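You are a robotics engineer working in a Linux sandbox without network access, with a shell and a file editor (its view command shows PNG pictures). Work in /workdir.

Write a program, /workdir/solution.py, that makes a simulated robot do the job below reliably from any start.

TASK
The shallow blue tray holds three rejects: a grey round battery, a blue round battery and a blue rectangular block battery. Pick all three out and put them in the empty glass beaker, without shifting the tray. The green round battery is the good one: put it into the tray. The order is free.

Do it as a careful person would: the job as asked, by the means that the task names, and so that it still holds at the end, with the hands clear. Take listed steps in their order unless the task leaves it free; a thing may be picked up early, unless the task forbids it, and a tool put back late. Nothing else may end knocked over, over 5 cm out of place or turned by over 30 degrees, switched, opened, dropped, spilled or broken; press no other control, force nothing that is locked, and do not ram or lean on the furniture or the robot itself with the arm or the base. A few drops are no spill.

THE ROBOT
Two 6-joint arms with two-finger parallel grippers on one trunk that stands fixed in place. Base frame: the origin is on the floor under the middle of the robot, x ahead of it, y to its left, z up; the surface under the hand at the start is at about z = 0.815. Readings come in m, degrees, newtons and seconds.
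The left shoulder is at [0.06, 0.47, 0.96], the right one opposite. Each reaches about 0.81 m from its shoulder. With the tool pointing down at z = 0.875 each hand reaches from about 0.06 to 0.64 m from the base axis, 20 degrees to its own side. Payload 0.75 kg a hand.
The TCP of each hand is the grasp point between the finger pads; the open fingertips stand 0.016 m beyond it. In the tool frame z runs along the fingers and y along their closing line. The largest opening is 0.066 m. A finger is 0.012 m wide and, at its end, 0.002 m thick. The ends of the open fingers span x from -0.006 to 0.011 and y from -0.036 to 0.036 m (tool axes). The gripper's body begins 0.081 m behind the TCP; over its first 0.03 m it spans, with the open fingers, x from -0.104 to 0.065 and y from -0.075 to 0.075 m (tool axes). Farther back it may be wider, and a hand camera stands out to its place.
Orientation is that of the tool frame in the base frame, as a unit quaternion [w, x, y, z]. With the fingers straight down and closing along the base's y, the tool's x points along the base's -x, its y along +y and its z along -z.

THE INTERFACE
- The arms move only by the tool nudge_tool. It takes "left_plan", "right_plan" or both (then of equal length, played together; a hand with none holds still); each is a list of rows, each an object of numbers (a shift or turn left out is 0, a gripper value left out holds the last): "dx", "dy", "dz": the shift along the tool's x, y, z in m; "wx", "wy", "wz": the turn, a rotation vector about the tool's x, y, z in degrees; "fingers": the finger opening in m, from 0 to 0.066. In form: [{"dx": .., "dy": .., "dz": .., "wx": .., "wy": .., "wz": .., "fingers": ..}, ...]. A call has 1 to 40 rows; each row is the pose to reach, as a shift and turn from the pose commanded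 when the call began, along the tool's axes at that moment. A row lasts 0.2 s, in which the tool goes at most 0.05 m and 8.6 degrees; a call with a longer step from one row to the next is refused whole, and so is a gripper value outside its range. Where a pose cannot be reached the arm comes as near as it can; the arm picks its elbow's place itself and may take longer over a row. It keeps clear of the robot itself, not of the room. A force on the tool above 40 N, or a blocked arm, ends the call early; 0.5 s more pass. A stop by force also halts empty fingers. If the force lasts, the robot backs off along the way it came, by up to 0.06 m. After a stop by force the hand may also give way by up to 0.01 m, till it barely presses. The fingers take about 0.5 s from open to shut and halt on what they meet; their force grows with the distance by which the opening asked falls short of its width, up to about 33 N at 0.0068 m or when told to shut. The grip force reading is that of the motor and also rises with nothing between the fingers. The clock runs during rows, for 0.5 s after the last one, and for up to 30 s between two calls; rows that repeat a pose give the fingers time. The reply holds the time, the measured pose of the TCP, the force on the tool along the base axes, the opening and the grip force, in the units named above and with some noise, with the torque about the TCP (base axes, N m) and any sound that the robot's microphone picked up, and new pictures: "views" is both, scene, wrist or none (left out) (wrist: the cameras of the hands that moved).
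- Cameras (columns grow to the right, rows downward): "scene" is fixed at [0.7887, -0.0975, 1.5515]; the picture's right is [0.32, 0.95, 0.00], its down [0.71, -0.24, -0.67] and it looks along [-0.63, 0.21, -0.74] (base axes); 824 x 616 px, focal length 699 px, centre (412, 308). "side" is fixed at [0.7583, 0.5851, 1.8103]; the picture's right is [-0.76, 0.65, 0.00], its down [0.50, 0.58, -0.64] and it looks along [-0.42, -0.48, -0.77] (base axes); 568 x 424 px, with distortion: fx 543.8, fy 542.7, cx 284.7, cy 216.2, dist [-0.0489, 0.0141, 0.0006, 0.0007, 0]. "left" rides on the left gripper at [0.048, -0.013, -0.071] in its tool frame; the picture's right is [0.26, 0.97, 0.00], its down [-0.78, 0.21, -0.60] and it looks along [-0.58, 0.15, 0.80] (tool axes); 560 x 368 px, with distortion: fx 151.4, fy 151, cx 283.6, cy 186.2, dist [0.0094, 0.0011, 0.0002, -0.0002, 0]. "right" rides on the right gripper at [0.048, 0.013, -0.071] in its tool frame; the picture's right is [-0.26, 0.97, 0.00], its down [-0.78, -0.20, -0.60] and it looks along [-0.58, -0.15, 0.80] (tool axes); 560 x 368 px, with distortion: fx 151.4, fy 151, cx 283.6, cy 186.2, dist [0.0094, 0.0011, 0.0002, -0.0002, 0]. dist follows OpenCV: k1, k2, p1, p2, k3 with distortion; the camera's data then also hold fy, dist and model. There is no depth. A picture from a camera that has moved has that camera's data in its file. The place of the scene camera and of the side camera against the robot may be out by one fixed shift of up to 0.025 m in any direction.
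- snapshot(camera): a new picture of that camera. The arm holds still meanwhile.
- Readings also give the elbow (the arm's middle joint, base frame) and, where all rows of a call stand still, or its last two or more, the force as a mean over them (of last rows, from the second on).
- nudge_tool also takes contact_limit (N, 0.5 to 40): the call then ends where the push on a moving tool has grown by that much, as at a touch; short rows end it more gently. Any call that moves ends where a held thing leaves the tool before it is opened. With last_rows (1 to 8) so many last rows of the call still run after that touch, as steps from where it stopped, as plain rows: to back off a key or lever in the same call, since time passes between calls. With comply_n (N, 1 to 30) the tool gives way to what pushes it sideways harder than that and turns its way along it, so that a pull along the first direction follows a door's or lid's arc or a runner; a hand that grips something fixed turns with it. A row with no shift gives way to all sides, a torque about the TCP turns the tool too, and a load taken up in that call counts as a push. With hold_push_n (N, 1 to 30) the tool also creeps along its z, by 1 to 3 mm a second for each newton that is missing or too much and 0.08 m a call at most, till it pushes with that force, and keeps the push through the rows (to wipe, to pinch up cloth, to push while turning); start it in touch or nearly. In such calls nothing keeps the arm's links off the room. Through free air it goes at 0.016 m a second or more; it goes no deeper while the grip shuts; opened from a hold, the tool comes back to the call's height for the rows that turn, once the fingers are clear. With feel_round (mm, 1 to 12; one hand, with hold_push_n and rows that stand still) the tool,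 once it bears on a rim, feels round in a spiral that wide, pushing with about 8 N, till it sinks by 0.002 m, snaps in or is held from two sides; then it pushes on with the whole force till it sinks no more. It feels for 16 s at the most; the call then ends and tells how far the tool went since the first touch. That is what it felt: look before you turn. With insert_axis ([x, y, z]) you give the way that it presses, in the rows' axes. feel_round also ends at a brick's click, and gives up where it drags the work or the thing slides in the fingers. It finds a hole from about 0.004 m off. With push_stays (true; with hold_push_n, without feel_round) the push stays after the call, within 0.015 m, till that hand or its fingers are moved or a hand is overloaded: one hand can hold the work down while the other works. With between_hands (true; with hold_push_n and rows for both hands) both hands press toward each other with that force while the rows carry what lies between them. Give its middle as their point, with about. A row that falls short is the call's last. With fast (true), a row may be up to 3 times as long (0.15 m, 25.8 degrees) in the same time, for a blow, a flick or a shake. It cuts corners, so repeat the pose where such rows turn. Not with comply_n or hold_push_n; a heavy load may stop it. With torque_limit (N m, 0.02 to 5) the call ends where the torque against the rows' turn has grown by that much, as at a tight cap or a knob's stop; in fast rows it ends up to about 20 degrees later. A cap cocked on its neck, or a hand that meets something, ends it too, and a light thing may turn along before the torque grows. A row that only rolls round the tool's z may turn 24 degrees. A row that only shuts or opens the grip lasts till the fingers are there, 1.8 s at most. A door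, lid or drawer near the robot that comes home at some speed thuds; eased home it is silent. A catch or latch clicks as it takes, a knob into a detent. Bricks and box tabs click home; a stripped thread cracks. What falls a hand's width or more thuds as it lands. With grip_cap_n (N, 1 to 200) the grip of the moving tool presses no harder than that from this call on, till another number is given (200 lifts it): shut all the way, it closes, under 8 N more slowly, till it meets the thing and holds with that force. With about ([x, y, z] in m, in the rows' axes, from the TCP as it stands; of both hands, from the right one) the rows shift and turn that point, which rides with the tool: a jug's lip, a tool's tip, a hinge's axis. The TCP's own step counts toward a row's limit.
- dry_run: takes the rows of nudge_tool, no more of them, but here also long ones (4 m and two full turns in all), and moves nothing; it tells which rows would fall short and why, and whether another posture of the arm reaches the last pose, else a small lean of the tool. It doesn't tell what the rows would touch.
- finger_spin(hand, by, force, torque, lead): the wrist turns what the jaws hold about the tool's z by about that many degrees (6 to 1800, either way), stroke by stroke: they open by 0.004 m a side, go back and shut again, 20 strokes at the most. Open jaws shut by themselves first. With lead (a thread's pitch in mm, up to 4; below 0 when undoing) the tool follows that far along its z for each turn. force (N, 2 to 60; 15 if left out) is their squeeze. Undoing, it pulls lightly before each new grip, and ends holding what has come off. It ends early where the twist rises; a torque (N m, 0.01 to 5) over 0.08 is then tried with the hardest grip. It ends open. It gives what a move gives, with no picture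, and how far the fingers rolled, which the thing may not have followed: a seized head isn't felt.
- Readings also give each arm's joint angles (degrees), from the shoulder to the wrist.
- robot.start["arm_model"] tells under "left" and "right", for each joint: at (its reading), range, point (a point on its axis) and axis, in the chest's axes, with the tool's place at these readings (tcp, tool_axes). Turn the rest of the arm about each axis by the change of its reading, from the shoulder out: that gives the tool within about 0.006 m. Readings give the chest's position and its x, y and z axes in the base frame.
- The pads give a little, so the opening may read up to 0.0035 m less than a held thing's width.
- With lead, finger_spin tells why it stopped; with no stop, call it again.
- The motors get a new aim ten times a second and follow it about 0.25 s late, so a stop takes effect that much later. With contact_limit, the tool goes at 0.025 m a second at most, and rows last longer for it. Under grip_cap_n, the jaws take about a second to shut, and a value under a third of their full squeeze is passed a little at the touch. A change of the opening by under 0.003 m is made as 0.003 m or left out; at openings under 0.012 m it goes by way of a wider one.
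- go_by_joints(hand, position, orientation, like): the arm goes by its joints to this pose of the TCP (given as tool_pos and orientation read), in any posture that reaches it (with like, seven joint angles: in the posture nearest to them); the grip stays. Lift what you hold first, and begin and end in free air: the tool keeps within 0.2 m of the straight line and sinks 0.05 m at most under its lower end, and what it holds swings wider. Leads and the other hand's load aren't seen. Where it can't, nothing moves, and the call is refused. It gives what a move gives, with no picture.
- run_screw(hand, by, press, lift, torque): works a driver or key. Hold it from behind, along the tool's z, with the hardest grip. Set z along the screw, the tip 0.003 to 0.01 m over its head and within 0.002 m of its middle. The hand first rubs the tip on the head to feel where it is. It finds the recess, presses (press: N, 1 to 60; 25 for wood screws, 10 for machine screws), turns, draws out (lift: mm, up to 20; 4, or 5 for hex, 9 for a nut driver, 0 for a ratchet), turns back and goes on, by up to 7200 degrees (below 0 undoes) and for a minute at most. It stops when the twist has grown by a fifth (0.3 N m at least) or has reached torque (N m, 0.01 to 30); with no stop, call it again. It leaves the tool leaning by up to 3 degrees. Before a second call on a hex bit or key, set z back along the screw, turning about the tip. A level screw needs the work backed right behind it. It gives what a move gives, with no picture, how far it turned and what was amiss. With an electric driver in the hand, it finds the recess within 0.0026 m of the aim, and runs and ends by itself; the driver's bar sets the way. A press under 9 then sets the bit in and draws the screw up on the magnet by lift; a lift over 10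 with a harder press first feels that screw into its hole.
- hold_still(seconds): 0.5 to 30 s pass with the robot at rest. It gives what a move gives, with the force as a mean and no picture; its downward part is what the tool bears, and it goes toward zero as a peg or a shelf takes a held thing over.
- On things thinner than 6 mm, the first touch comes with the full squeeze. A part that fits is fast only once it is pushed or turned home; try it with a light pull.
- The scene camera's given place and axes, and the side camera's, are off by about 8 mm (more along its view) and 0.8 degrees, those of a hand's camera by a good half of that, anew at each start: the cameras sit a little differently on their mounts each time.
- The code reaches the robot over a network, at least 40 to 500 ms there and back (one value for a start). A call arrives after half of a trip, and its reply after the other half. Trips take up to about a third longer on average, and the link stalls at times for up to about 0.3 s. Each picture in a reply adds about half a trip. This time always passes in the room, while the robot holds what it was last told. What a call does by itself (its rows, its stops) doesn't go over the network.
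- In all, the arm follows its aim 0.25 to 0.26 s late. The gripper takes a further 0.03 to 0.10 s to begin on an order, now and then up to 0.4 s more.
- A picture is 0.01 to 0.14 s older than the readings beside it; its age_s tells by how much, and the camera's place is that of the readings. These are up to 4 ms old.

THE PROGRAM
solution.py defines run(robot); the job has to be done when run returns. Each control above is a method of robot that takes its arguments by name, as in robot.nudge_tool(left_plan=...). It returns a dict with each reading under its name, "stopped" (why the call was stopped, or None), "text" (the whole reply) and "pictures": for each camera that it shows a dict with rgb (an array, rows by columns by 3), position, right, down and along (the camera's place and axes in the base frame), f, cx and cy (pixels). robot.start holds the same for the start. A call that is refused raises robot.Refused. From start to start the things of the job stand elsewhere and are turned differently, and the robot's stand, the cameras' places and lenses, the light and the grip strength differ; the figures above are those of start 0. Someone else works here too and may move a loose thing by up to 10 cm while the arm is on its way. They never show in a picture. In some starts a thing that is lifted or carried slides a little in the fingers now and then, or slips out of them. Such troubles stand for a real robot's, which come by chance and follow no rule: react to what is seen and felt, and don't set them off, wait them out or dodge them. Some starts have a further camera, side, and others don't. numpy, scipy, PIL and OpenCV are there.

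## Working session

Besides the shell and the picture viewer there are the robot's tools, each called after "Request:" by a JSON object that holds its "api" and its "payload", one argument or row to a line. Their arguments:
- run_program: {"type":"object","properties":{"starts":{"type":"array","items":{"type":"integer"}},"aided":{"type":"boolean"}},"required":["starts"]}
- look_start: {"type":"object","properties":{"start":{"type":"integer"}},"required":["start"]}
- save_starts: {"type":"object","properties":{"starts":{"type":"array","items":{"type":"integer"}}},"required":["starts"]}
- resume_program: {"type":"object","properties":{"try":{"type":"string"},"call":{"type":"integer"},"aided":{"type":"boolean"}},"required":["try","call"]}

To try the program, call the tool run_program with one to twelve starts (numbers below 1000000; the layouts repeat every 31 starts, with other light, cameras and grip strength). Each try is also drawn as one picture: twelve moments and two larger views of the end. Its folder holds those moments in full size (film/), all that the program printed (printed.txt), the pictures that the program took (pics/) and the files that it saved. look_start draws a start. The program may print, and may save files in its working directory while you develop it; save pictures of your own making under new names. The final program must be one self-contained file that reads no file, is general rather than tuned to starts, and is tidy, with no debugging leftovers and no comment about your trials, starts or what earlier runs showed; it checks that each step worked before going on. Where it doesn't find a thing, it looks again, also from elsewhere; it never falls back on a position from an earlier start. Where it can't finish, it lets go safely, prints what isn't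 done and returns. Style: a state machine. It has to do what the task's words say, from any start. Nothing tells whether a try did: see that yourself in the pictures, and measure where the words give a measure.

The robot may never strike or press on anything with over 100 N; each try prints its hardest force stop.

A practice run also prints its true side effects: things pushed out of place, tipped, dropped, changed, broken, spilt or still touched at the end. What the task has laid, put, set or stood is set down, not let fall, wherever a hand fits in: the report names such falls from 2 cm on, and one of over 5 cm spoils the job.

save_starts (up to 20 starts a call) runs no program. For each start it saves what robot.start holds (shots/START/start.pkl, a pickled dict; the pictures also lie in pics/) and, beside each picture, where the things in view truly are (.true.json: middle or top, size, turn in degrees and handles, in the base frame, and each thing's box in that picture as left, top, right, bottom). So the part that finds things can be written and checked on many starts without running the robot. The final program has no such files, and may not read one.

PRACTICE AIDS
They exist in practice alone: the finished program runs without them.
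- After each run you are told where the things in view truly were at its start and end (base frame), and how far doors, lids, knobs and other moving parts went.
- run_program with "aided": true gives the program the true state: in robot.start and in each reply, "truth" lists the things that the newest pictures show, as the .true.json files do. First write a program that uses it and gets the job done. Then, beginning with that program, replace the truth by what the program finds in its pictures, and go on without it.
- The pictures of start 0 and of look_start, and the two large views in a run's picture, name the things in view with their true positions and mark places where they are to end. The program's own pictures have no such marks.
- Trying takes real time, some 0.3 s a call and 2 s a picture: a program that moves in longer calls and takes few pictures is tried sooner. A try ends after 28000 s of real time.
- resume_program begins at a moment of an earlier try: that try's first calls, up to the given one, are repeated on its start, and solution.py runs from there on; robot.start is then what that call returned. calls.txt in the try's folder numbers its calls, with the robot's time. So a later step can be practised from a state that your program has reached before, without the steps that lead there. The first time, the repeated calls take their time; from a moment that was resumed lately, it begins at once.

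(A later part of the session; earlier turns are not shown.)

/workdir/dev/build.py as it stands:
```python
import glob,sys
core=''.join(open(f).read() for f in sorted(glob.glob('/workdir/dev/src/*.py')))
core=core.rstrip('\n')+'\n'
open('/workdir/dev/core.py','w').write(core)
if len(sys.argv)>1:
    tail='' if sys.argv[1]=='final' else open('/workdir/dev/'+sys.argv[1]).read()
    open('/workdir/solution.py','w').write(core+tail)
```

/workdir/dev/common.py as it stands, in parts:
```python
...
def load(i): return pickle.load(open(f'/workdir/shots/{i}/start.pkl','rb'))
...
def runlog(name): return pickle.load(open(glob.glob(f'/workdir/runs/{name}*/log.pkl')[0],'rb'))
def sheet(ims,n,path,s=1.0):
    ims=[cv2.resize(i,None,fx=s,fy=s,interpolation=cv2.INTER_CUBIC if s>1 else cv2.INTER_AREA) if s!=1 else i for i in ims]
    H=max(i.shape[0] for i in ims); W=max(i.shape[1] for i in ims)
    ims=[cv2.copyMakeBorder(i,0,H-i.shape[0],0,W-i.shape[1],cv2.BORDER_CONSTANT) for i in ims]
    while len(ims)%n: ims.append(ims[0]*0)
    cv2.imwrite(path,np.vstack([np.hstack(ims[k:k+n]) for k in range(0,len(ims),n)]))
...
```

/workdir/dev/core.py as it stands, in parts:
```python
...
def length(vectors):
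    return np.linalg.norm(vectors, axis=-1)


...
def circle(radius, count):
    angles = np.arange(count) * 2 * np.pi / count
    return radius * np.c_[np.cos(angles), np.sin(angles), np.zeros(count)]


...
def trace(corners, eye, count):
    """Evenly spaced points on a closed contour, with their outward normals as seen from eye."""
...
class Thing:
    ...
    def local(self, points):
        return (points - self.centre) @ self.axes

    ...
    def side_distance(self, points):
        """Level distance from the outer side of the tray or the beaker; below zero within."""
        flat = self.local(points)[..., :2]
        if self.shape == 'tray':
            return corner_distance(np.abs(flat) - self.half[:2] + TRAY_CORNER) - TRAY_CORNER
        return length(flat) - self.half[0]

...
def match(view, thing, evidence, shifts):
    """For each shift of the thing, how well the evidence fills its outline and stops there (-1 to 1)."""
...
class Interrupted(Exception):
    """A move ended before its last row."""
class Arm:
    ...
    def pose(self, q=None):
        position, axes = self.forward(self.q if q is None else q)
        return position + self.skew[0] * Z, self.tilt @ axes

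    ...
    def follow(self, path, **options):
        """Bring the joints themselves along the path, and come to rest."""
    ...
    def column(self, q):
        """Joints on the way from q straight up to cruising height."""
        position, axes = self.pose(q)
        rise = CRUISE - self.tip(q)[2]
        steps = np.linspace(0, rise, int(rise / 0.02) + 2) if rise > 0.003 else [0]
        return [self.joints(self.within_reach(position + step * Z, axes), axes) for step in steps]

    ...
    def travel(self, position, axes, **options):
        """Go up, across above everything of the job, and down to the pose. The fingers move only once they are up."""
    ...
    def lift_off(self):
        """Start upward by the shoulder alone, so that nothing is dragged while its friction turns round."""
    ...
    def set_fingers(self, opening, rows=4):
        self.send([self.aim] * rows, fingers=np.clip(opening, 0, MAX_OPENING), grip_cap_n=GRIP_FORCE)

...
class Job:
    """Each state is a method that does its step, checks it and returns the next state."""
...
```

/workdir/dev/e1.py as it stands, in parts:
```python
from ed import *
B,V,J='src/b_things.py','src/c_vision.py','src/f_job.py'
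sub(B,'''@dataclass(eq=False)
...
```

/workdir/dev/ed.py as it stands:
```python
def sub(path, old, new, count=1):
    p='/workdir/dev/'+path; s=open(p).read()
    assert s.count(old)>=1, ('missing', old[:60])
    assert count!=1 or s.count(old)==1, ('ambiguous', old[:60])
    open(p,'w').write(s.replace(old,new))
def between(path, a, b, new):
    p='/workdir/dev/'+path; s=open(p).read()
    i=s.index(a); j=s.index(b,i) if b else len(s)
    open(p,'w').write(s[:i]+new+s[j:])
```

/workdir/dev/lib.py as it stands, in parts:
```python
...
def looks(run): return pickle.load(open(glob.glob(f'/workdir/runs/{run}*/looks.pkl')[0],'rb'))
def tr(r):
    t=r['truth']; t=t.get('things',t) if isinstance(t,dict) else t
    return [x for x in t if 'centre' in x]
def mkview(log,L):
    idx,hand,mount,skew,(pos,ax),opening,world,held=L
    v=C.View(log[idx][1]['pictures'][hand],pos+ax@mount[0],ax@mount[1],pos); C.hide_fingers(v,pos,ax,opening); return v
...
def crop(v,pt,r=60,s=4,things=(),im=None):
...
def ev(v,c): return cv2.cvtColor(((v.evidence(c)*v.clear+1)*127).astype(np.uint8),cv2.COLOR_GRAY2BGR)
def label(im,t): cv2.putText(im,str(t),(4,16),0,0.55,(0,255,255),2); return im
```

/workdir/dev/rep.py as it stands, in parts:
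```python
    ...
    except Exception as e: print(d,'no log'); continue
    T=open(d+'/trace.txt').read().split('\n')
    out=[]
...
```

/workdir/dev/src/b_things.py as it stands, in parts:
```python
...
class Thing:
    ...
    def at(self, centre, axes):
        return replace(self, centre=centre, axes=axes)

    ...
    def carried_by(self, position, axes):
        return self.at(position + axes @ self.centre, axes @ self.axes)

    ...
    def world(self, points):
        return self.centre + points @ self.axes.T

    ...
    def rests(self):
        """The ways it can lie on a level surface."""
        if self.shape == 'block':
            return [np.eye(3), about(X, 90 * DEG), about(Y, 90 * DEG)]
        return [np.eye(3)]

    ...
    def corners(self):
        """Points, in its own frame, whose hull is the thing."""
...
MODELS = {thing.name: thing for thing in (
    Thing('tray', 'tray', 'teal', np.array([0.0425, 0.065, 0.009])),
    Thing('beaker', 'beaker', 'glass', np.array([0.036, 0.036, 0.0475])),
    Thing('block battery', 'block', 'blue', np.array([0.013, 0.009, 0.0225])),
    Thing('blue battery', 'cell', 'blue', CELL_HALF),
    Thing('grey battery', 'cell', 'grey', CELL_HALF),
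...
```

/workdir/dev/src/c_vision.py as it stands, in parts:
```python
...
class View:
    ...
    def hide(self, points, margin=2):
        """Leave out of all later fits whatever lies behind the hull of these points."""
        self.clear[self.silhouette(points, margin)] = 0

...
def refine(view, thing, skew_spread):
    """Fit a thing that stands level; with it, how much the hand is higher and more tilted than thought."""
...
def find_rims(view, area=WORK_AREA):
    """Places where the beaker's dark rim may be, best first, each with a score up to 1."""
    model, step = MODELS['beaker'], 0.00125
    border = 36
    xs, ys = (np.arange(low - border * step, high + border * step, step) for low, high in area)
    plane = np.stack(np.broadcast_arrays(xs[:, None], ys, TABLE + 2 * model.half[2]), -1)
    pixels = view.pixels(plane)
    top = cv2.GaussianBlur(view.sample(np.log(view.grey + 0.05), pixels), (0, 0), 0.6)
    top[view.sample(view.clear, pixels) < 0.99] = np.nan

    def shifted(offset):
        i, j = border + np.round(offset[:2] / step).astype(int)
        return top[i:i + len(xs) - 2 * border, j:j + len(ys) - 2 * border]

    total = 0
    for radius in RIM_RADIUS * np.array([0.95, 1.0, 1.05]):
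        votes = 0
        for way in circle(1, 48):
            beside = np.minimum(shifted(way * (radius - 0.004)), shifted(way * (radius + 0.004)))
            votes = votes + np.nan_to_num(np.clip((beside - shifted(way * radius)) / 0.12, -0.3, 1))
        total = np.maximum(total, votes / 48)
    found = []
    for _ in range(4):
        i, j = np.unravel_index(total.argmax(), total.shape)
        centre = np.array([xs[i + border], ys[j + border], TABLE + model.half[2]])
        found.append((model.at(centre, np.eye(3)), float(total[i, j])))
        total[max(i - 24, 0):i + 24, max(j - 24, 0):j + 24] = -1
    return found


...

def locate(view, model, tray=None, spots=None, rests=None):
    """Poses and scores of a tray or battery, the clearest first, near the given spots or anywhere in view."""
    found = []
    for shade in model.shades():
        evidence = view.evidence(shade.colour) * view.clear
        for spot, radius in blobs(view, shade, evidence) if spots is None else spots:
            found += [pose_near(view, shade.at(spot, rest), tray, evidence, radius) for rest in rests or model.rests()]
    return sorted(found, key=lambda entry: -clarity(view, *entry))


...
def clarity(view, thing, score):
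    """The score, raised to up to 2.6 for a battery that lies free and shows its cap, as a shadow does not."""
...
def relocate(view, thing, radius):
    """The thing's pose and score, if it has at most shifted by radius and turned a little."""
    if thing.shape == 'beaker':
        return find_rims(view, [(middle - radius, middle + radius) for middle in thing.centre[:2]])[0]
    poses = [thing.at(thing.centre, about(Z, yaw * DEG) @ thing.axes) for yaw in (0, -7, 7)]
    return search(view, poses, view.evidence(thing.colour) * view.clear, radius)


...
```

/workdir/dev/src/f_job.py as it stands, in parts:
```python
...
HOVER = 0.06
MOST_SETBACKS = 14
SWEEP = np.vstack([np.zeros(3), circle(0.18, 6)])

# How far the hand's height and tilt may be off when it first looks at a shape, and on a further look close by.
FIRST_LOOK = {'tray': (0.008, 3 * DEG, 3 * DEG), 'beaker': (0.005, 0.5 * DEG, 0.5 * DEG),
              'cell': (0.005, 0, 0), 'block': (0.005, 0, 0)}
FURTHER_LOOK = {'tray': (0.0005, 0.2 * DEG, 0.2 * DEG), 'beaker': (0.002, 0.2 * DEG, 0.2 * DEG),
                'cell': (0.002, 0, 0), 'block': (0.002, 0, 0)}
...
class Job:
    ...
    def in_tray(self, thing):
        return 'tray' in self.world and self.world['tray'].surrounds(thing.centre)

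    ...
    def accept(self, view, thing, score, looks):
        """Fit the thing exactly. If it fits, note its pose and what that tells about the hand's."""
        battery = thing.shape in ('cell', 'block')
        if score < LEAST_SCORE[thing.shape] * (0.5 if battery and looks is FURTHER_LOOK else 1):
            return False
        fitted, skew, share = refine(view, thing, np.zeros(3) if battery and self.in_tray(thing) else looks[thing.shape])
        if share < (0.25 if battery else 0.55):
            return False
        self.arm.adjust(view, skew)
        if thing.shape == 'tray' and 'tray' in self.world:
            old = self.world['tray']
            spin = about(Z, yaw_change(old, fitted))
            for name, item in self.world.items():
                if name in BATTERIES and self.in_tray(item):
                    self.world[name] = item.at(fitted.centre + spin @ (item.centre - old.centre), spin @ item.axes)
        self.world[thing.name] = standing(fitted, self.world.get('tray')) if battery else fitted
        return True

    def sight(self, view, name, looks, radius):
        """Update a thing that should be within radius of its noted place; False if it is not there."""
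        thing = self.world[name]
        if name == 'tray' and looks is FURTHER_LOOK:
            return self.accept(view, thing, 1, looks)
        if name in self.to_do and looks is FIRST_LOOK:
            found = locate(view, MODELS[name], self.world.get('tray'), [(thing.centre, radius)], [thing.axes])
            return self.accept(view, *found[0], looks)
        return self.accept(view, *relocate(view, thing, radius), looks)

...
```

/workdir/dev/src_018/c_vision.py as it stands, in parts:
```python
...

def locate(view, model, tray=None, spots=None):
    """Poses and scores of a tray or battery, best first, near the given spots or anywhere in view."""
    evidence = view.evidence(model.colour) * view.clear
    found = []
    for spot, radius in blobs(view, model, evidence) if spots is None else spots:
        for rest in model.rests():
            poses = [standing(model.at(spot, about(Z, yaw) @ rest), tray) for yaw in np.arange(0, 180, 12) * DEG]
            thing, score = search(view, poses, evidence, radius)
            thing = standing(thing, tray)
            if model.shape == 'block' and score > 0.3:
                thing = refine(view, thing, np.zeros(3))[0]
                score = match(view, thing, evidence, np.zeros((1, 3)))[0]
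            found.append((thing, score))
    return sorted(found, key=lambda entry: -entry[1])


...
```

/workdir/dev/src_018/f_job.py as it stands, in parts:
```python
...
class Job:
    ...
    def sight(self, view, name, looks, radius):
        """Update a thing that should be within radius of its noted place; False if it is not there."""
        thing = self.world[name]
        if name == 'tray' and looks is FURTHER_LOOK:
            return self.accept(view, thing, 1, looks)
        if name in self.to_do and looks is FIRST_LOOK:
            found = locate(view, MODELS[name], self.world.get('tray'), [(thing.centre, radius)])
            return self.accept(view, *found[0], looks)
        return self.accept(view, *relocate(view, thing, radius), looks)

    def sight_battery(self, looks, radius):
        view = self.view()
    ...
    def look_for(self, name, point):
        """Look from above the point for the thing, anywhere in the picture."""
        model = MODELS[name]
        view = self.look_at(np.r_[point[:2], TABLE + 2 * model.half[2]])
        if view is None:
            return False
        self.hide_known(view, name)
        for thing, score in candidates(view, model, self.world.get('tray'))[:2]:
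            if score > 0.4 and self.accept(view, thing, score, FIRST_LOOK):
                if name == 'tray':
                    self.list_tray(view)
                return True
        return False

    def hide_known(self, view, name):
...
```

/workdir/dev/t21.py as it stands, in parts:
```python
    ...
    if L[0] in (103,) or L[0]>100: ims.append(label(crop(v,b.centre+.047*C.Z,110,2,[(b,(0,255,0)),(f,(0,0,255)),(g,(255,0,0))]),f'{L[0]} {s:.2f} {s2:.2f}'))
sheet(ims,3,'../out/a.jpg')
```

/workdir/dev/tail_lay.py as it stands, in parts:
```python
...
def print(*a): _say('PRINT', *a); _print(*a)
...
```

```bash
cd /workdir/dev; cat > e2.py <<'EOF'
from ed import *
B,V,J='src/b_things.py','src/c_vision.py','src/f_job.py'
sub(V,'def locate(view, model, tray=None, spots=None, rests=None):','def locate(view, model, tray=None, spots=None):')
sub(V,'for rest in rests or model.rests()]','for rest in model.rests()]')
sub(J,'''            found = locate(view, MODELS[name], self.world.get('tray'), [(thing.centre, radius)], [thing.axes])
            return self.accept(view, *found[0], looks)
''','''            found = locate(view, MODELS[name], self.world.get('tray'), [(thing.centre, radius)])
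            # In doubt, it still lies on the same side.
            merits = [clarity(view, *entry) + 0.06 * np.isclose(entry[0].half_height, thing.half_height) for entry in found]
            return self.accept(view, *found[np.argmax(merits)], looks)
''')
sub(V,'''        votes = 0
        for way in circle(1, 48):
            beside = np.minimum(shifted(way * (radius - 0.004)), shifted(way * (radius + 0.004)))
            votes = votes + np.nan_to_num(np.clip((beside - shifted(way * radius)) / 0.12, -0.3, 1))
        total = np.maximum(total, votes / 48)
''','''        votes = seen = 0
        for way in circle(1, 48):
            beside = np.minimum(shifted(way * (radius - 0.004)), shifted(way * (radius + 0.004)))
            vote = np.clip((beside - shifted(way * radius)) / 0.12, -0.3, 1)
            votes, seen = votes + np.nan_to_num(vote), seen + np.isfinite(vote)
        total = np.maximum(total, votes / np.maximum(seen, 30))
''')
EOF
python e2.py; python build.py; cat > t23.py <<'EOF'
# rim scores at the hover over the beaker: true place, and places 9 cm away
from lib import *
import os,re
from multiprocessing import Pool
runs=sorted(os.path.basename(os.path.dirname(p)) for p in glob.glob('/workdir/runs/0[12][0-9]*/looks.pkl') if os.path.basename(os.path.dirname(p))>='016')
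def one(run):
    log=pickle.load(open(f'/workdir/runs/{run}/log.pkl','rb')); LL=pickle.load(open(f'/workdir/runs/{run}/looks.pkl','rb')); out=[]
    for L in [L for L in LL if L[7] and 'beaker' in L[6] and L[7][0]!='green battery']:
        b=C.MODELS['beaker'].at(*L[6]['beaker'])
        if C.length((L[4][0]-b.centre)[:2])>0.05 or L[1] not in (log[L[0]][1].get('pictures') or {}): continue
        v=mkview(log,L); t=C.MODELS[L[7][0]].at(*L[7][1:]).carried_by(*L[4]); v.hide(t.world(t.corners()),3); row=[]
        for d in np.vstack([np.zeros(3),C.circle(0.07,5)]):
            f,s=C.relocate(v,b.at(b.centre+d,b.axes),0.025); f,_,sh=C.refine(v,f,C.FIRST_LOOK['beaker']); row.append((s,sh))
        out.append(row)
    return out
with Pool(2) as p: R=np.array(sum(p.map(one,runs),[]))
print(R.shape); print('true',np.percentile(R[:,0],[0,5,50],axis=0).round(2).tolist()); F=R[:,1:].reshape(-1,2)
print('false',np.percentile(F,[50,95,100],axis=0).round(2).tolist(), [(t,int(((F[:,0]>t)&(F[:,1]>0.55)).sum())) for t in (0.25,0.3,0.35)])
EOF
python t23.py
```

```text
(180, 6, 2)
true [[0.36, 0.4], [0.61, 0.8], [0.84, 0.92]]
false [[0.11, 0.12], [0.22, 0.31], [0.35, 0.57]] [(0.25, 0), (0.3, 0), (0.35, 0)]
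```

```bash
cd /workdir/dev; python - <<'EOF'
t=open('tail.py').read()
open('tail_wall.py','w').write(t+'''
_DROPPED = []
_carry = Job.carry
def _slipping(j):
    if j.battery not in _DROPPED and j.battery in ('blue battery', 'grey battery'):
        _DROPPED.append(j.battery)
        a = j.arm; rng = np.random.default_rng(int(abs(a.q.sum()) * 1e6)); tray = j.world['tray']
        pos, ax = a.pose(); c = pos + ax @ a.held.centre
        goal = tray.world(np.array([-np.sign(tray.axes[0, 0]) * (0.0425 + rng.choice([-1, 1]) * rng.uniform(0.008, 0.018)), tray.local(c)[1], 0.026]))
        a.travel(pos + goal - c, ax)
        a.set_fingers(a.opening + 0.012); a.lift_off(); a.follow(a.column(a.q)[1:]); a.set_fingers(0)
        raise Interrupted('inj')
    return _carry(j)
Job.carry = _slipping
''')
EOF
python build.py tail_wall.py
```

```text
(no output)
```

Request:
{"api": "run_program", "payload": {
  "starts": [13,26,4,7],
  "aided": true
}}

```text
start 13: the program ran to its end; ended at 1083 s after 378 calls; force stops 0; side effects: none; picture: runs/025_start13/film.png
truly, at the start (base frame, m): block battery middle [0.499, 0.037, 0.843], turned 0.0 degrees; lab beaker middle [0.38, -0.028, 0.862], turned 166.0 degrees; rechargeable battery middle [0.49, -0.034, 0.826], turned 0.0 degrees; rechargeable battery middle [0.49, -0.002, 0.826], turned 0.0 degrees; rechargeable battery middle [0.34, -0.185, 0.822], turned -163.0 degrees; battery tray top [0.49, 0.0, 0.818], turned -90.0 degrees; cross screwdriver middle [0.55, -0.23, 0.83], turned -84.0 degrees; battery tray middle [0.49, 0.0, 0.824], turned -90.0 degrees; tester spring contact middle [0.571, 0.107, 0.841], slid to -0.0 (shut 0.0, open 0.004); battery tester middle [0.62, 0.1, 0.829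], turned -98.0 degrees; test key middle [0.642, 0.097, 0.844], slid to -0.0 (shut 0.0, open 0.002); failed print middle [0.66, -0.13, 0.823], turned -90.0 degrees
truly, at the end (base frame, m): block battery middle [0.361, -0.02, 0.828], turned -40.0 degrees; lab beaker middle [0.368, -0.026, 0.862], turned 161.0 degrees; rechargeable battery middle [0.429, -0.043, 0.833], turned 1.0 degrees; rechargeable battery middle [0.499, 0.006, 0.826], turned 95.0 degrees; battery tray top [0.488, 0.003, 0.818], turned -90.0 degrees; spray bottle trigger middle [0.64, -0.523, 1.04], turned to -0.0 degrees (shut 0.0, open 20.0); spray bottle middle [0.627, -0.489, 0.95], turned 110.0 degrees; plywood offcut middle [0.57, 0.36, 0.818], turned -40.0 degrees; cross screwdriver middle [0.55, -0.23, 0.83], turned -84.0 degrees
truly, parts that move: tester spring contact slides from 0 (shut) to 4 (open) mm: -0 at the start, -0 to -0 on the way, -0 at the end; test key slides from 0 (shut) to 2 (open) mm: -0 at the start, -0 to -0 on the way, -0 at the end; kitchen scale tare button slides from 0 (shut) to 2 (open) mm: -0 at the start, -0 to -0 on the way, -0 at the end; spray bottle trigger turns from 0 (shut) to 20 (open) degrees: -0 at the start, -0 to -0 on the way, -0 at the end; right spring contact slides from 0 (shut) to 4 (open) mm: -0 at the start, -0 to -0 on the way, -0 at the end; left spring contact slides from 0 (shut) to 4 (open) mm: -0 at the start, -0 to -0 on the way, -0 at the end; charger switch turns from -12 (shut) to 12 (open) degrees: -12 at the start, -12 to -12 on the way, -12 at the end
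Setback: carry was cut short: inj
Setback: the blue battery is no longer where it was
Setback: the fingers missed the blue battery
Setback: carry was cut short: inj
Setback: the grey battery is no longer where it was
Setback: the fingers missed the grey battery
Setback: the grey battery is no longer where it was
Setback: the grey battery is no longer where it was
Not done: the grey battery is not in its place (no hand can get at it).

start 26: the program ran to its end; ended at 727 s after 276 calls; force stops 0; side effects: none; picture: runs/025_start26/film.png
truly, at the start (base frame, m): block battery middle [0.549, -0.013, 0.843], turned 0.0 degrees; lab beaker middle [0.427, -0.101, 0.862], turned 27.0 degrees; rechargeable battery middle [0.54, -0.084, 0.826], turned 0.0 degrees; rechargeable battery middle [0.54, -0.052, 0.826], turned 0.0 degrees; rechargeable battery middle [0.375, -0.322, 0.822], turned 138.0 degrees; battery tray top [0.54, -0.05, 0.818], turned -90.0 degrees; cross screwdriver middle [0.6, -0.28, 0.83], turned -84.0 degrees; battery tray middle [0.54, -0.05, 0.824], turned -90.0 degrees; tester spring contact middle [0.621, 0.057, 0.841], slid to -0.0 (shut 0.0, open 0.004)
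truly, at the end (base frame, m): block battery middle [0.408, -0.122, 0.843], turned 20.0 degrees; lab beaker middle [0.404, -0.107, 0.862], turned 33.0 degrees; rechargeable battery middle [0.471, -0.095, 0.822], turned 11.0 degrees; rechargeable battery middle [0.396, -0.105, 0.844], turned 103.0 degrees; rechargeable battery middle [0.548, -0.049, 0.826], turned -121.0 degrees; battery tray top [0.542, -0.049, 0.818], turned -89.0 degrees; kitchen scale tare button middle [0.614, 0.365, 0.834], slid to -0.0 (shut 0.0, open 0.002); spray bottle trigger middle [0.69, -0.573, 1.04], turned to -0.0 degrees (shut 0.0, open 20.0); cross screwdriver middle [0.6, -0.28, 0.83], turned -84.0 degrees
truly, parts that move: tester spring contact slides from 0 (shut) to 4 (open) mm: -0 at the start, -0 to -0 on the way, -0 at the end; kitchen scale tare button slides from 0 (shut) to 2 (open) mm: -0 at the start, -0 to -0 on the way, -0 at the end; spray bottle trigger turns from 0 (shut) to 20 (open) degrees: -0 at the start, -0 to -0 on the way, -0 at the end; test key slides from 0 (shut) to 2 (open) mm: -0 at the start, -0 to -0 on the way, -0 at the end; right spring contact slides from 0 (shut) to 4 (open) mm: -0 at the start, -0 to -0 on the way, -0 at the end; left spring contact slides from 0 (shut) to 4 (open) mm: -0 at the start, -0 to -0 on the way, -0 at the end; charger switch turns from -12 (shut) to 12 (open) degrees: -12 at the start, -12 to -12 on the way, -12 at the end
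Setback: carry was cut short: inj
Setback: carry was cut short: inj
Setback: grasp was cut short: stopped in row 3 (left hand): the held thing left the tool; the commanded pose is now the measured one
Setback: the grey battery is no longer where it was
Setback: the blue battery is no longer where it was
Not done: the grey battery is not in its place (no hand can get at it).

start 4: the program ran to its end; ended at 404 s after 200 calls; force stops 0; side effects: none; picture: runs/025_start4/film.png
truly, at the start (base frame, m): block battery middle [0.499, -0.013, 0.843], turned 0.0 degrees; lab beaker middle [0.327, -0.148, 0.862], turned -175.0 degrees; rechargeable battery middle [0.49, -0.084, 0.826], turned 0.0 degrees; rechargeable battery middle [0.49, -0.052, 0.826], turned 0.0 degrees; rechargeable battery middle [0.457, -0.263, 0.822], turned 114.0 degrees; battery tray top [0.49, -0.05, 0.818], turned -90.0 degrees; bead cup middle [0.61, 0.72, 0.858], turned -90.0 degrees; cross screwdriver middle [0.55, -0.28, 0.83], turned -84.0 degrees; index card middle [0.37, 0.92, 0.816], turned -90.0 degrees; spray bottle trigger middle [0.64, -0.573, 1.04], turned to -0.0 degrees (shut 0.0, open 20.0); spray bottle middle [0.627, -0.539, 0.95], turned 110.0 degrees; battery tray middle [0.49, -0.05, 0.824], turned -90.0 degrees; printed gear middle [0.67, -0.25, 0.826], turned -90.0 degrees; kitchen scale tare button middle [0.564, 0.365, 0.834], slid to -0.0 (shut 0.0, open 0.002); failed print middle [0.66, -0.18, 0.823], turned -90.0 degrees; rubber stamp middle [0.58, 0.95, 0.854], turned -90.0 degrees
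truly, at the end (base frame, m): lab beaker middle [0.327, -0.15, 0.862], turned -174.0 degrees; rechargeable battery middle [0.32, -0.139, 0.832], turned 28.0 degrees; rechargeable battery middle [0.49, -0.049, 0.826], turned 48.0 degrees; battery tray top [0.49, -0.05, 0.818], turned -90.0 degrees; kitchen scale tare button middle [0.564, 0.365, 0.834], slid to -0.0 (shut 0.0, open 0.002); spray bottle trigger middle [0.64, -0.573, 1.04], turned to -0.0 degrees (shut 0.0, open 20.0); spray bottle middle [0.627, -0.539, 0.95], turned 110.0 degrees; cross screwdriver middle [0.55, -0.28, 0.83], turned -84.0 degrees; plywood offcut middle [0.57, 0.31, 0.818], turned -40.0 degrees
truly, parts that move: spray bottle trigger turns from 0 (shut) to 20 (open) degrees: -0 at the start, -0 to -0 on the way, -0 at the end; kitchen scale tare button slides from 0 (shut) to 2 (open) mm: -0 at the start, -0 to -0 on the way, -0 at the end; tester spring contact slides from 0 (shut) to 4 (open) mm: -0 at the start, -0 to -0 on the way, -0 at the end; test key slides from 0 (shut) to 2 (open) mm: -0 at the start, -0 to -0 on the way, -0 at the end; right spring contact slides from 0 (shut) to 4 (open) mm: -0 at the start, -0 to -0 on the way, -0 at the end; left spring contact slides from 0 (shut) to 4 (open) mm: -0 at the start, -0 to -0 on the way, -0 at the end; charger switch turns from -12 (shut) to 12 (open) degrees: -12 at the start, -12 to -12 on the way, -12 at the end
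Setback: the block battery is no longer where it was
Setback: carry was cut short: inj
Setback: carry was cut short: inj
Done: the three rejects are in the beaker and the green battery is in the tray.

start 7: the program ran to its end; ended at 448 s after 224 calls; force stops 0; side effects: none; picture: runs/025_start7/film.png
truly, at the start (base frame, m): block battery middle [0.499, 0.087, 0.843], turned 0.0 degrees; lab beaker middle [0.303, 0.124, 0.862], turned 172.0 degrees; rechargeable battery middle [0.49, 0.016, 0.826], turned 0.0 degrees; rechargeable battery middle [0.49, 0.048, 0.826], turned 0.0 degrees; rechargeable battery middle [0.352, -0.208, 0.822], turned -58.0 degrees; battery tray top [0.49, 0.05, 0.818], turned -90.0 degrees; battery tray middle [0.49, 0.05, 0.824], turned -90.0 degrees; tester spring contact middle [0.571, 0.157, 0.841], slid to -0.0 (shut 0.0, open 0.004); cross screwdriver middle [0.55, -0.18, 0.83], turned -84.0 degrees; battery tester middle [0.62, 0.15, 0.829], turned -98.0 degrees; test key middle [0.642, 0.147, 0.844], slid to -0.0 (shut 0.0, open 0.002); plywood offcut middle [0.57, 0.41, 0.818], turned -40.0 degrees
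truly, at the end (base frame, m): lab beaker middle [0.302, 0.129, 0.862], turned 173.0 degrees; rechargeable battery middle [0.496, 0.049, 0.826], turned -136.0 degrees; battery tray top [0.49, 0.049, 0.818], turned -91.0 degrees; spray bottle trigger middle [0.64, -0.473, 1.04], turned to -0.0 degrees (shut 0.0, open 20.0); kitchen scale tare button middle [0.564, 0.465, 0.834], slid to -0.0 (shut 0.0, open 0.002); spray bottle middle [0.627, -0.439, 0.95], turned 110.0 degrees; plywood offcut middle [0.57, 0.41, 0.818], turned -40.0 degrees; music kit middle [0.359, -0.734, 0.827], turned -90.0 degrees
truly, parts that move: tester spring contact slides from 0 (shut) to 4 (open) mm: -0 at the start, -0 to -0 on the way, -0 at the end; test key slides from 0 (shut) to 2 (open) mm: -0 at the start, -0 to -0 on the way, -0 at the end; kitchen scale tare button slides from 0 (shut) to 2 (open) mm: -0 at the start, -0 to -0 on the way, -0 at the end; spray bottle trigger turns from 0 (shut) to 20 (open) degrees: -0 at the start, -0 to -0 on the way, -0 at the end; charger switch turns from -12 (shut) to 12 (open) degrees: -12 at the start, -12 to -12 on the way, -12 at the end; left spring contact slides from 0 (shut) to 4 (open) mm: -0 at the start, -0 to -0 on the way, -0 at the end; right spring contact slides from 0 (shut) to 4 (open) mm: -0 at the start, -0 to -0 on the way, -0 at the end
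Setback: carry was cut short: inj
Setback: the fingers missed the blue battery
Setback: carry was cut short: stopped in row 7 (left hand): the held thing left the tool; the commanded pose is now the measured one
Setback: the fingers missed the blue battery
Done: the three rejects are in the beaker and the green battery is in the tray.
```

```bash
cd /workdir/dev; python rep.py 025 | grep -v "^       \[" | cut -c1-420; grep -B9 "block battery is no longer" ../runs/025_start4/trace.txt | cut -c1-150; cat > t24.py <<'EOF'
# last looks before each setback that isn't injected
from lib import *
ims=[]
for run in sys.argv[1:]:
    d=f'/workdir/runs/{run}'; log=pickle.load(open(d+'/log.pkl','rb')); LL=pickle.load(open(d+'/looks.pkl','rb')); T=open(d+'/trace.txt').read().split('\n')
    for n,l in enumerate(T):
        if 'PRINT Setback' not in l or 'inj' in l: continue
        i=int(l[1:l.index(']')]); name=[k for k in C.BATTERIES if k in l+T[n+1]+[t for t in T[:n] if '==' in t][-1]][0]
        L=[L for L in LL if L[0]<=i and name in L[6]][-1]; v=mkview(log,L); t=C.MODELS[name].at(*L[6][name])
        ims.append(label(crop(v,t.centre,70,2,[(t,(0,0,255))]),f'{run[9:]} {L[0]}/{i} {l.split("Setback: ")[1][4:22]}'))
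sheet(ims,5,'../out/a.jpg')
EOF
python t24.py 025_start4 025_start7 025_start13 025_start26
```

```text
025_start4 201 | r:block 3.5/36/0, r:block 2.9/30/0, r:blue 2.4/12/0, r:blue 6.6/30/0, r:grey 2.1/6/0, r:grey 5.4/16/-15, r:green 1.3/12/0 | drops 0.6/10 0.9/10 0.9/0 0.0/12
      beaker@41[ 1. -3.  1.] stops restate@78 restate@134 low@57:-2.4
025_start7 225 | l:block 1.9/12/0, l:blue 2.2/12/0, l:blue 2.5/12/0, l:grey 2.7/24/0, l:grey 2.2/12/0, l:blue 2.3/12/0, l:blue 2.4/6/0, r:green 2.7/30/0 | drops 0.8/0 1.2/0 2.2/0 0.2/30
      tray@113[-2.  0.  0.] tray@157[ 2. -1.  0.] beaker@38[0. 6. 1.] stops restate@71 restate@115 low@21:-2.5 low@52:-1.5 low@176:-2.2
025_start13 379 | l:block 2.8/18/0, l:blue 8.2/16/-15, l:blue 6.6/21/-10, r:blue 17.9/24/4, r:grey 9.7/8/5, r:blue 6.5/16/15, l:grey 24.3/24/21, r:grey 24.8/13/-6, r:grey 10.8/23/-15, r:grey 18.5/25/5, r:grey 8.5/26/-10, r:grey 23.0/31/21, l:grey 26.5/39/16, r:green 2.8/30/0 | drops 1.8/10 1.1/0 0.8/34
      tray@110[0. 1. 0.] tray@113[-9.  4.  0.] tray@114[ 6. -2.  0.] tray@277[1. 0. 0.] beaker@41[-9.  5.  0.] stops 112:3.8 233:11.9 restate@68 restate@143 restate@292 restate@335 low@23:-3.0 low@28:-8.3 low@31:-5.5
025_start26 277 | r:block 7.1/30/5, r:blue 12.6/16/-15, r:blue 16.8/39/-15, r:grey 6.9/8/-5, l:blue 17.8/23/-15, r:grey 22.1/41/-21, r:blue 10.3/28/-15, r:blue 11.8/28/-15, r:green 2.1/24/0 | drops 0.3/10 0.9/0 0.1/24
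      tray@93[0. 1. 0.] tray@99[1. 0. 0.] tray@211[1. 0. 0.] beaker@63[-2. -3.  0.] beaker@98[-16.   2.   0.] beaker@143[-5. -1.  0.] stops 222:4.2 260:2.3 restate@69 restate@104 restate@129 restate@144 restate@177 low@24:-1.3
[11]   accept grey battery 0.96 True armskew [-3.5 -0.5 -1.5]
[13]   travel right [ 372. -157. 1030.] miss [ 1.4  0.  -0.4] lag [ 0.22 -2.22 -0.19 -0.08  0.51 -0.07] [1 0 1 0 1 0]
[13]   refine beaker [ 320.2 -151.4  862.5] 0.0 moved [0.2 1.1] skew [ 3.9 -0.   0. ] share 0.94
[13]   accept beaker 0.94 True armskew [ 0.4 -0.5 -1.4]
[13] == SURVEY -> CHOOSE right None t 29 w 0.066  
[13] == CHOOSE -> APPROACH right block battery t 29 w 0.066 cost 3.5 lean 36 roll 0 
[14]   travel right [496. -16. 921.] miss [0.3 0.9 1.4] lag [ 0.15 -0.7   0.73 -0.45 -0.69  0.29] [1 1 1 0 0 1]
[14]   refine tray [481.2 -53.4 824. ] -3.3 moved [ 5.1 -4.6] skew [-3.5 -0.8 -0.7] share 0.5
[14]   accept tray 0.36 False armskew [ 0.4 -0.5 -1.4]
[14] PRINT Setback: the block battery is no longer where it was
```

View /workdir/out/a.jpg

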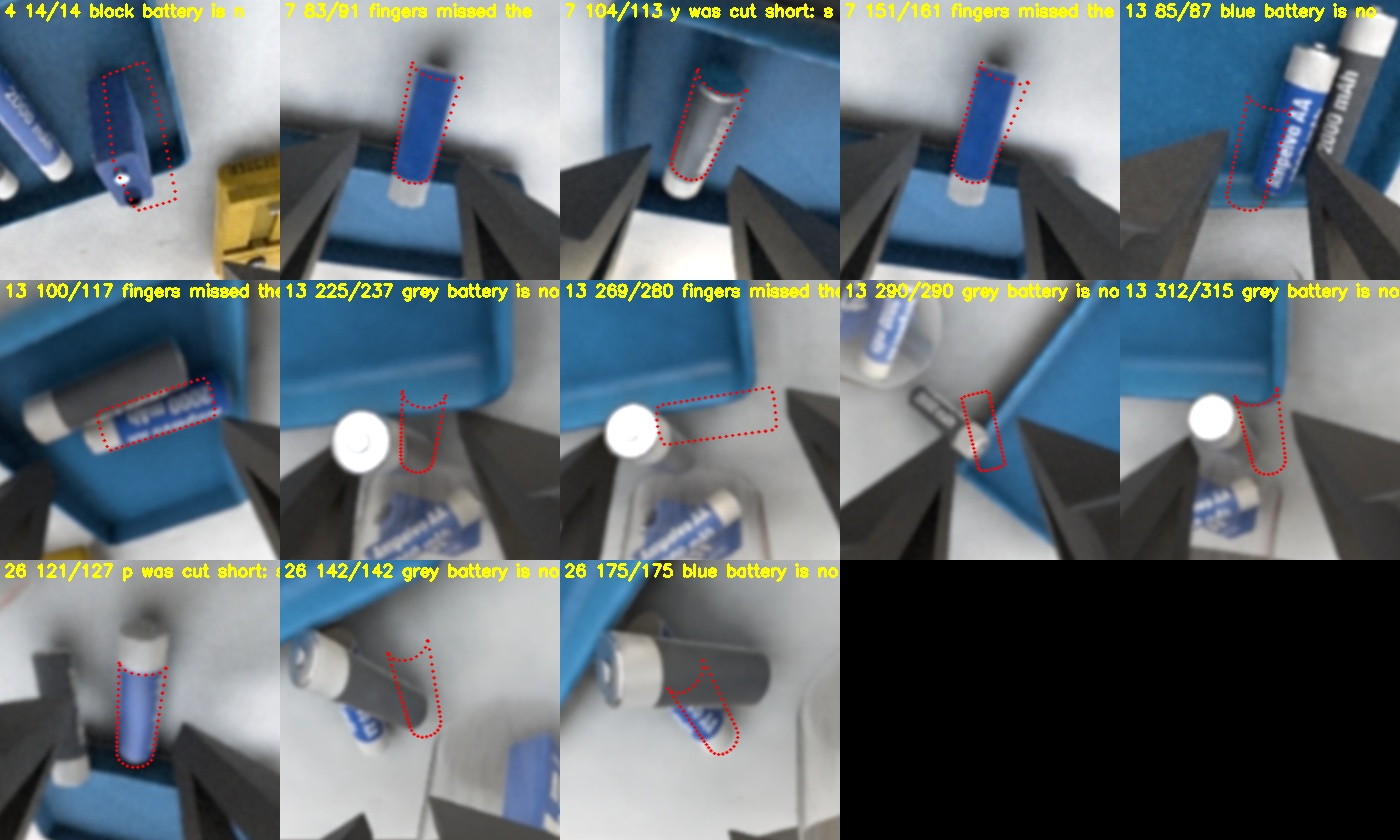

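```bash
cd /workdir/dev; sed -n '/^\[7[6-9]\]\|^\[8[0-9]\]\|^\[9[01]\]/p' ../runs/025_start7/trace.txt | grep -v "creep\|lift" | tail -17 | cut -c1-130; cat > t25.py <<'EOF'
from lib import *
log=runlog('025_start7'); print([(x['name'][:5],x['centre'],x.get('tilt')) for x in tr(log[83][1]) if x['name'].endswith(('battery','tray'))]); print([(i,log[i][1]['left_grip_width'],log[i][1]['left_tool_pos']) for i in (86,87,88)])
run='025_start4'; log=runlog(run); LL=looks(run); ims=[]
for L in [L for L in LL if L[0] in (11,14)]:
    v=mkview(log,L); tray=C.locate(v,C.MODELS['tray'])[0][0] if 'tray' not in L[6] else C.MODELS['tray'].at(*L[6]['tray'])
    t,s=C.relocate(v,tray,0.02); f,sk,sh=C.refine(v,t,C.FIRST_LOOK['tray']); print(L[0],s,sh,sk*[1000,57,57])
    ims+=[crop(v,tray.centre,130,1.7 if 0 else 2,[(tray,(0,255,0)),(t,(0,0,255))]),crop(v,tray.centre,130,2,im=ev(v,'teal'))]
sheet(ims[2:],2,'../out/a.jpg')
EOF
python t25.py; grep "tray" ../runs/025_start4/trace.txt | head -3 | cut -c1-130
```

```text
[78]   refine blue battery [425.1  50.7 822. ] -6.6 moved [ 0.8 -1.6] skew [0.4 0.  0. ] share 0.67
[78]   accept blue battery 0.91 True armskew [3.1 2.1 0.5]
[78] == SURVEY -> CHOOSE left blue battery t 146 w 0.0657  
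[78] == CHOOSE -> APPROACH left blue battery t 146 w 0.0657 cost 2.5 lean 12 roll 0 
[79]   travel left [427.  50. 892.] miss [0.6 0.  2.4] lag [-0.18 -0.19 -0.08  0.14 -0.23 -0.29] [0 1 1 1 0 0]
[79]   refine blue battery [422.2  53.7 822. ] -2.4 moved [-4.9 -1. ] skew [-17.5  -0.    0. ] share 0.58
[79]   accept blue battery 0.81 True armskew [-14.4   2.1   0.5]
[81] == APPROACH -> GRASP left blue battery t 153 w 0.0337  
[82]   refine blue battery [418.8  53.  822. ] 3.2 moved [-3.4 -0.7] skew [-4. -0.  0.] share 0.49
[82]   accept blue battery 0.92 True armskew [-18.4   2.1   0.5]
[83]   refine blue battery [415.7  52.9 822. ] -0.2 moved [-3.1 -0.1] skew [-3. -0.  0.] share 0.62
[83]   accept blue battery 0.93 True armskew [-21.4   2.1   0.5]
[84]   line_up False off [ 1.4 -1.6  7.9] lag [-0.12 -0.2  -0.54 -0.16  0.4  -0.18] [0 1 1 0 1 0]
[84]   line_up True off [ 1.5 -1.6  7.7] lag [-0.12 -0.2  -0.54 -0.16  0.4  -0.18] [0 1 1 0 1 0]
[86]   sink left 1.1 off [-0.3  0.4  1.1] lag [-2.2 -0.2] 
[91] PRINT Setback: the fingers missed the blue battery
[91] == GRASP -> SURVEY left blue battery t 168 w 0.034  [('battery', [0.49, 0.05, 0.824]), ('lab bea', [0.303, 0.13, 0.862])]
[('block', [0.312, 0.134, 0.847], 30), ('recha', [0.49, 0.014, 0.826], 14), ('recha', [0.43, 0.058, 0.832], 76), ('recha', [0.352, -0.208, 0.822], 0), ('batte', [0.49, 0.05, 0.824], 0)]
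[(86, 0.0337, [0.4172, 0.0527, 0.8551]), (87, 0.0, [0.417, 0.0523, 0.8549]), (88, 0.034, [0.4167, 0.0521, 0.8549])]
11 0.7270591 1.0 [-3.5 -0.5 -1.5]
14 0.35537386 0.5038167938931297 [-3.5 -0.8 -0.7]
[11]   refine tray [488.  -52.9 824. ] -2.7 moved [ 5.3 -1.5] skew [-3.5 -0.5 -1.5] share 1.0
[11]   accept tray 0.72 True armskew [-3.5 -0.5 -1.5]
[14]   refine tray [481.2 -53.4 824. ] -3.3 moved [ 5.1 -4.6] skew [-3.5 -0.8 -0.7] share 0.5
```

View /workdir/out/a.jpg

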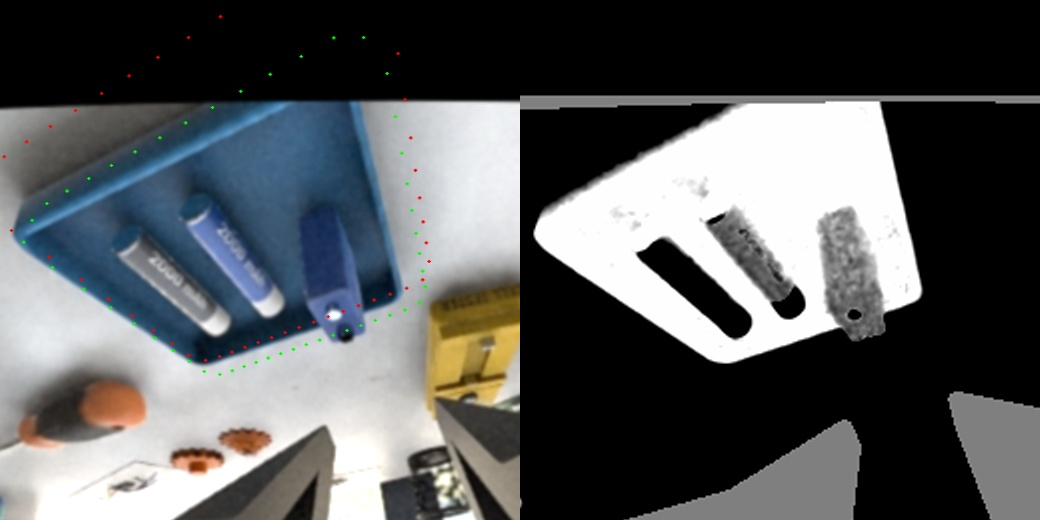

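```bash
cd /workdir/dev; cat > t26.py <<'EOF'
import glob,re,numpy as np,collections
np.set_printoptions(suppress=True,precision=1)
S=collections.defaultdict(list)
for f in sorted(glob.glob('/workdir/runs/0[12]*/trace.txt')):
    if f<'/workdir/runs/013': continue
    for l in open(f):
        m=re.match(r'\[(\d+)\]\s+accept (\w+).* True armskew \[(.*?)\]',l)
        if m: S[m[2]].append([*map(float,m[3].split())])
for k,v in S.items(): v=np.array(v); print(k,len(v),np.percentile(v[:,0],[0,1,5,50,95,99,100]),np.abs(v[:,1:]).max())
EOF
python t26.py; cat > t27.py <<'EOF'
# tray at the first hover: fit from the searched pose against fit from the noted pose
from lib import *
import os,re
from multiprocessing import Pool
runs=sorted(os.path.basename(os.path.dirname(p)) for p in glob.glob('/workdir/runs/0[12][0-9]*/looks.pkl') if os.path.basename(os.path.dirname(p))>='011')
def one(run):
    log=pickle.load(open(f'/workdir/runs/{run}/log.pkl','rb')); LL=pickle.load(open(f'/workdir/runs/{run}/looks.pkl','rb')); out=[]
    T=open(f'/workdir/runs/{run}/trace.txt').read().split('\n')
    ends=[int(m[1]) for l in T if (m:=re.match(r'\[(\d+)\] == (APPROACH|CARRY) -> ',l))]
    for e in ends[:14]:
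        L=[L for L in LL if L[0]<=e][-1]; W=L[6]
        if 'tray' not in W or L[1] not in (log[L[0]][1].get('pictures') or {}): continue
        tray=C.MODELS['tray'].at(*W['tray'])
        if tray.side_distance(L[4][0])>0.01 or L[4][0][2]>0.95: continue
        v=mkview(log,L)
        if L[7]: t=C.MODELS[L[7][0]].at(*L[7][1:]).carried_by(*L[4]); v.hide(t.world(t.corners()),3)
        t,s=C.relocate(v,tray,0.02); a,_,sa=C.refine(v,t,C.FIRST_LOOK['tray']); b,_,sb=C.refine(v,tray,C.FIRST_LOOK['tray'])
        out.append((run[:3]+run[9:],L[0],round(float(s),2),round(float(sa),2),round(float(sb),2),round(C.length(a.centre-b.centre)*1000,1)))
    return out
with Pool(2) as p: R=sum(p.map(one,runs),[])
A=np.array([r[2:] for r in R]); print(len(A)); print(np.percentile(A,[0,1,5,50],axis=0).round(2).tolist()); print([r for r in R if r[3]<0.85][:12])
EOF
python t27.py
```

```text
tray 1040 [-8.8 -7.  -4.7 -0.5  3.2  6.9  7.6] 7.0
block 428 [-7.3 -7.  -4.7 -0.4  4.5  7.   7.6] 6.5
blue 341 [-21.4 -16.5  -7.2  -1.    2.6   7.    7.6] 7.0
grey 395 [-17.  -11.6  -8.   -1.1   2.8   8.5  10.9] 7.0
beaker 530 [-7.6 -3.7 -1.1  2.2  4.8  6.   8. ] 7.0
green 230 [-15.9  -8.9  -6.9  -1.9   3.7   5.6   6.5] 6.3
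327
[[0.32, 0.5, 0.38, 0.0], [0.33, 0.68, 0.75, 0.0], [0.42, 0.93, 0.93, 0.0], [0.64, 1.0, 1.0, 0.0]]
[('02035', 91, 0.54, 0.69, 1.0, np.float64(20.7)), ('02035', 128, 0.54, 0.69, 1.0, np.float64(20.7)), ('02035', 143, 0.56, 0.67, 1.0, np.float64(21.0)), ('02035', 158, 0.54, 0.68, 1.0, np.float64(20.8)), ('02135', 118, 0.47, 0.57, 0.99, np.float64(19.6)), ('0254', 14, 0.36, 0.5, 0.95, np.float64(15.0))]
```

```bash
cd /workdir/dev; cat > e3.py <<'EOF'
from ed import *
J='src/f_job.py'
sub(J,'''        if name == 'tray' and looks is FURTHER_LOOK:
            return self.accept(view, thing, 1, looks)
''','''        if name == 'tray':
            shifted, score = (thing, 1) if looks is FURTHER_LOOK else relocate(view, thing, radius)
            better = max({thing, shifted}, key=lambda guess: refine(view, guess, looks['tray'])[2])
            return self.accept(view, better, score, looks)
'''.replace('{thing, shifted}','(thing, shifted)'))
sub(J,'''        fitted, skew, share = refine(view, thing, np.zeros(3) if battery and self.in_tray(thing) else looks[thing.shape])
''','''        fitted, skew, share = refine(view, thing, looks[thing.shape])
        # In the tray its rim tells the hand's height better. A battery that tells an unlikely one is propped up.
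        if battery and (self.in_tray(thing) or abs(self.arm.skew[0] + skew[0]) > MOST_HEIGHT_ERROR):
            fitted, skew, share = refine(view, thing, np.zeros(3))
''')
sub(J,'''MOST_SETBACKS = 14
''','''MOST_SETBACKS = 14
MOST_HEIGHT_ERROR = 0.010
''')
EOF
python e3.py; python build.py tail_wall.py; grep -l "accept green.*armskew \[-1[1-9]" ../runs/0[12]*/trace.txt
```

```text
../runs/025_start13/trace.txt
```

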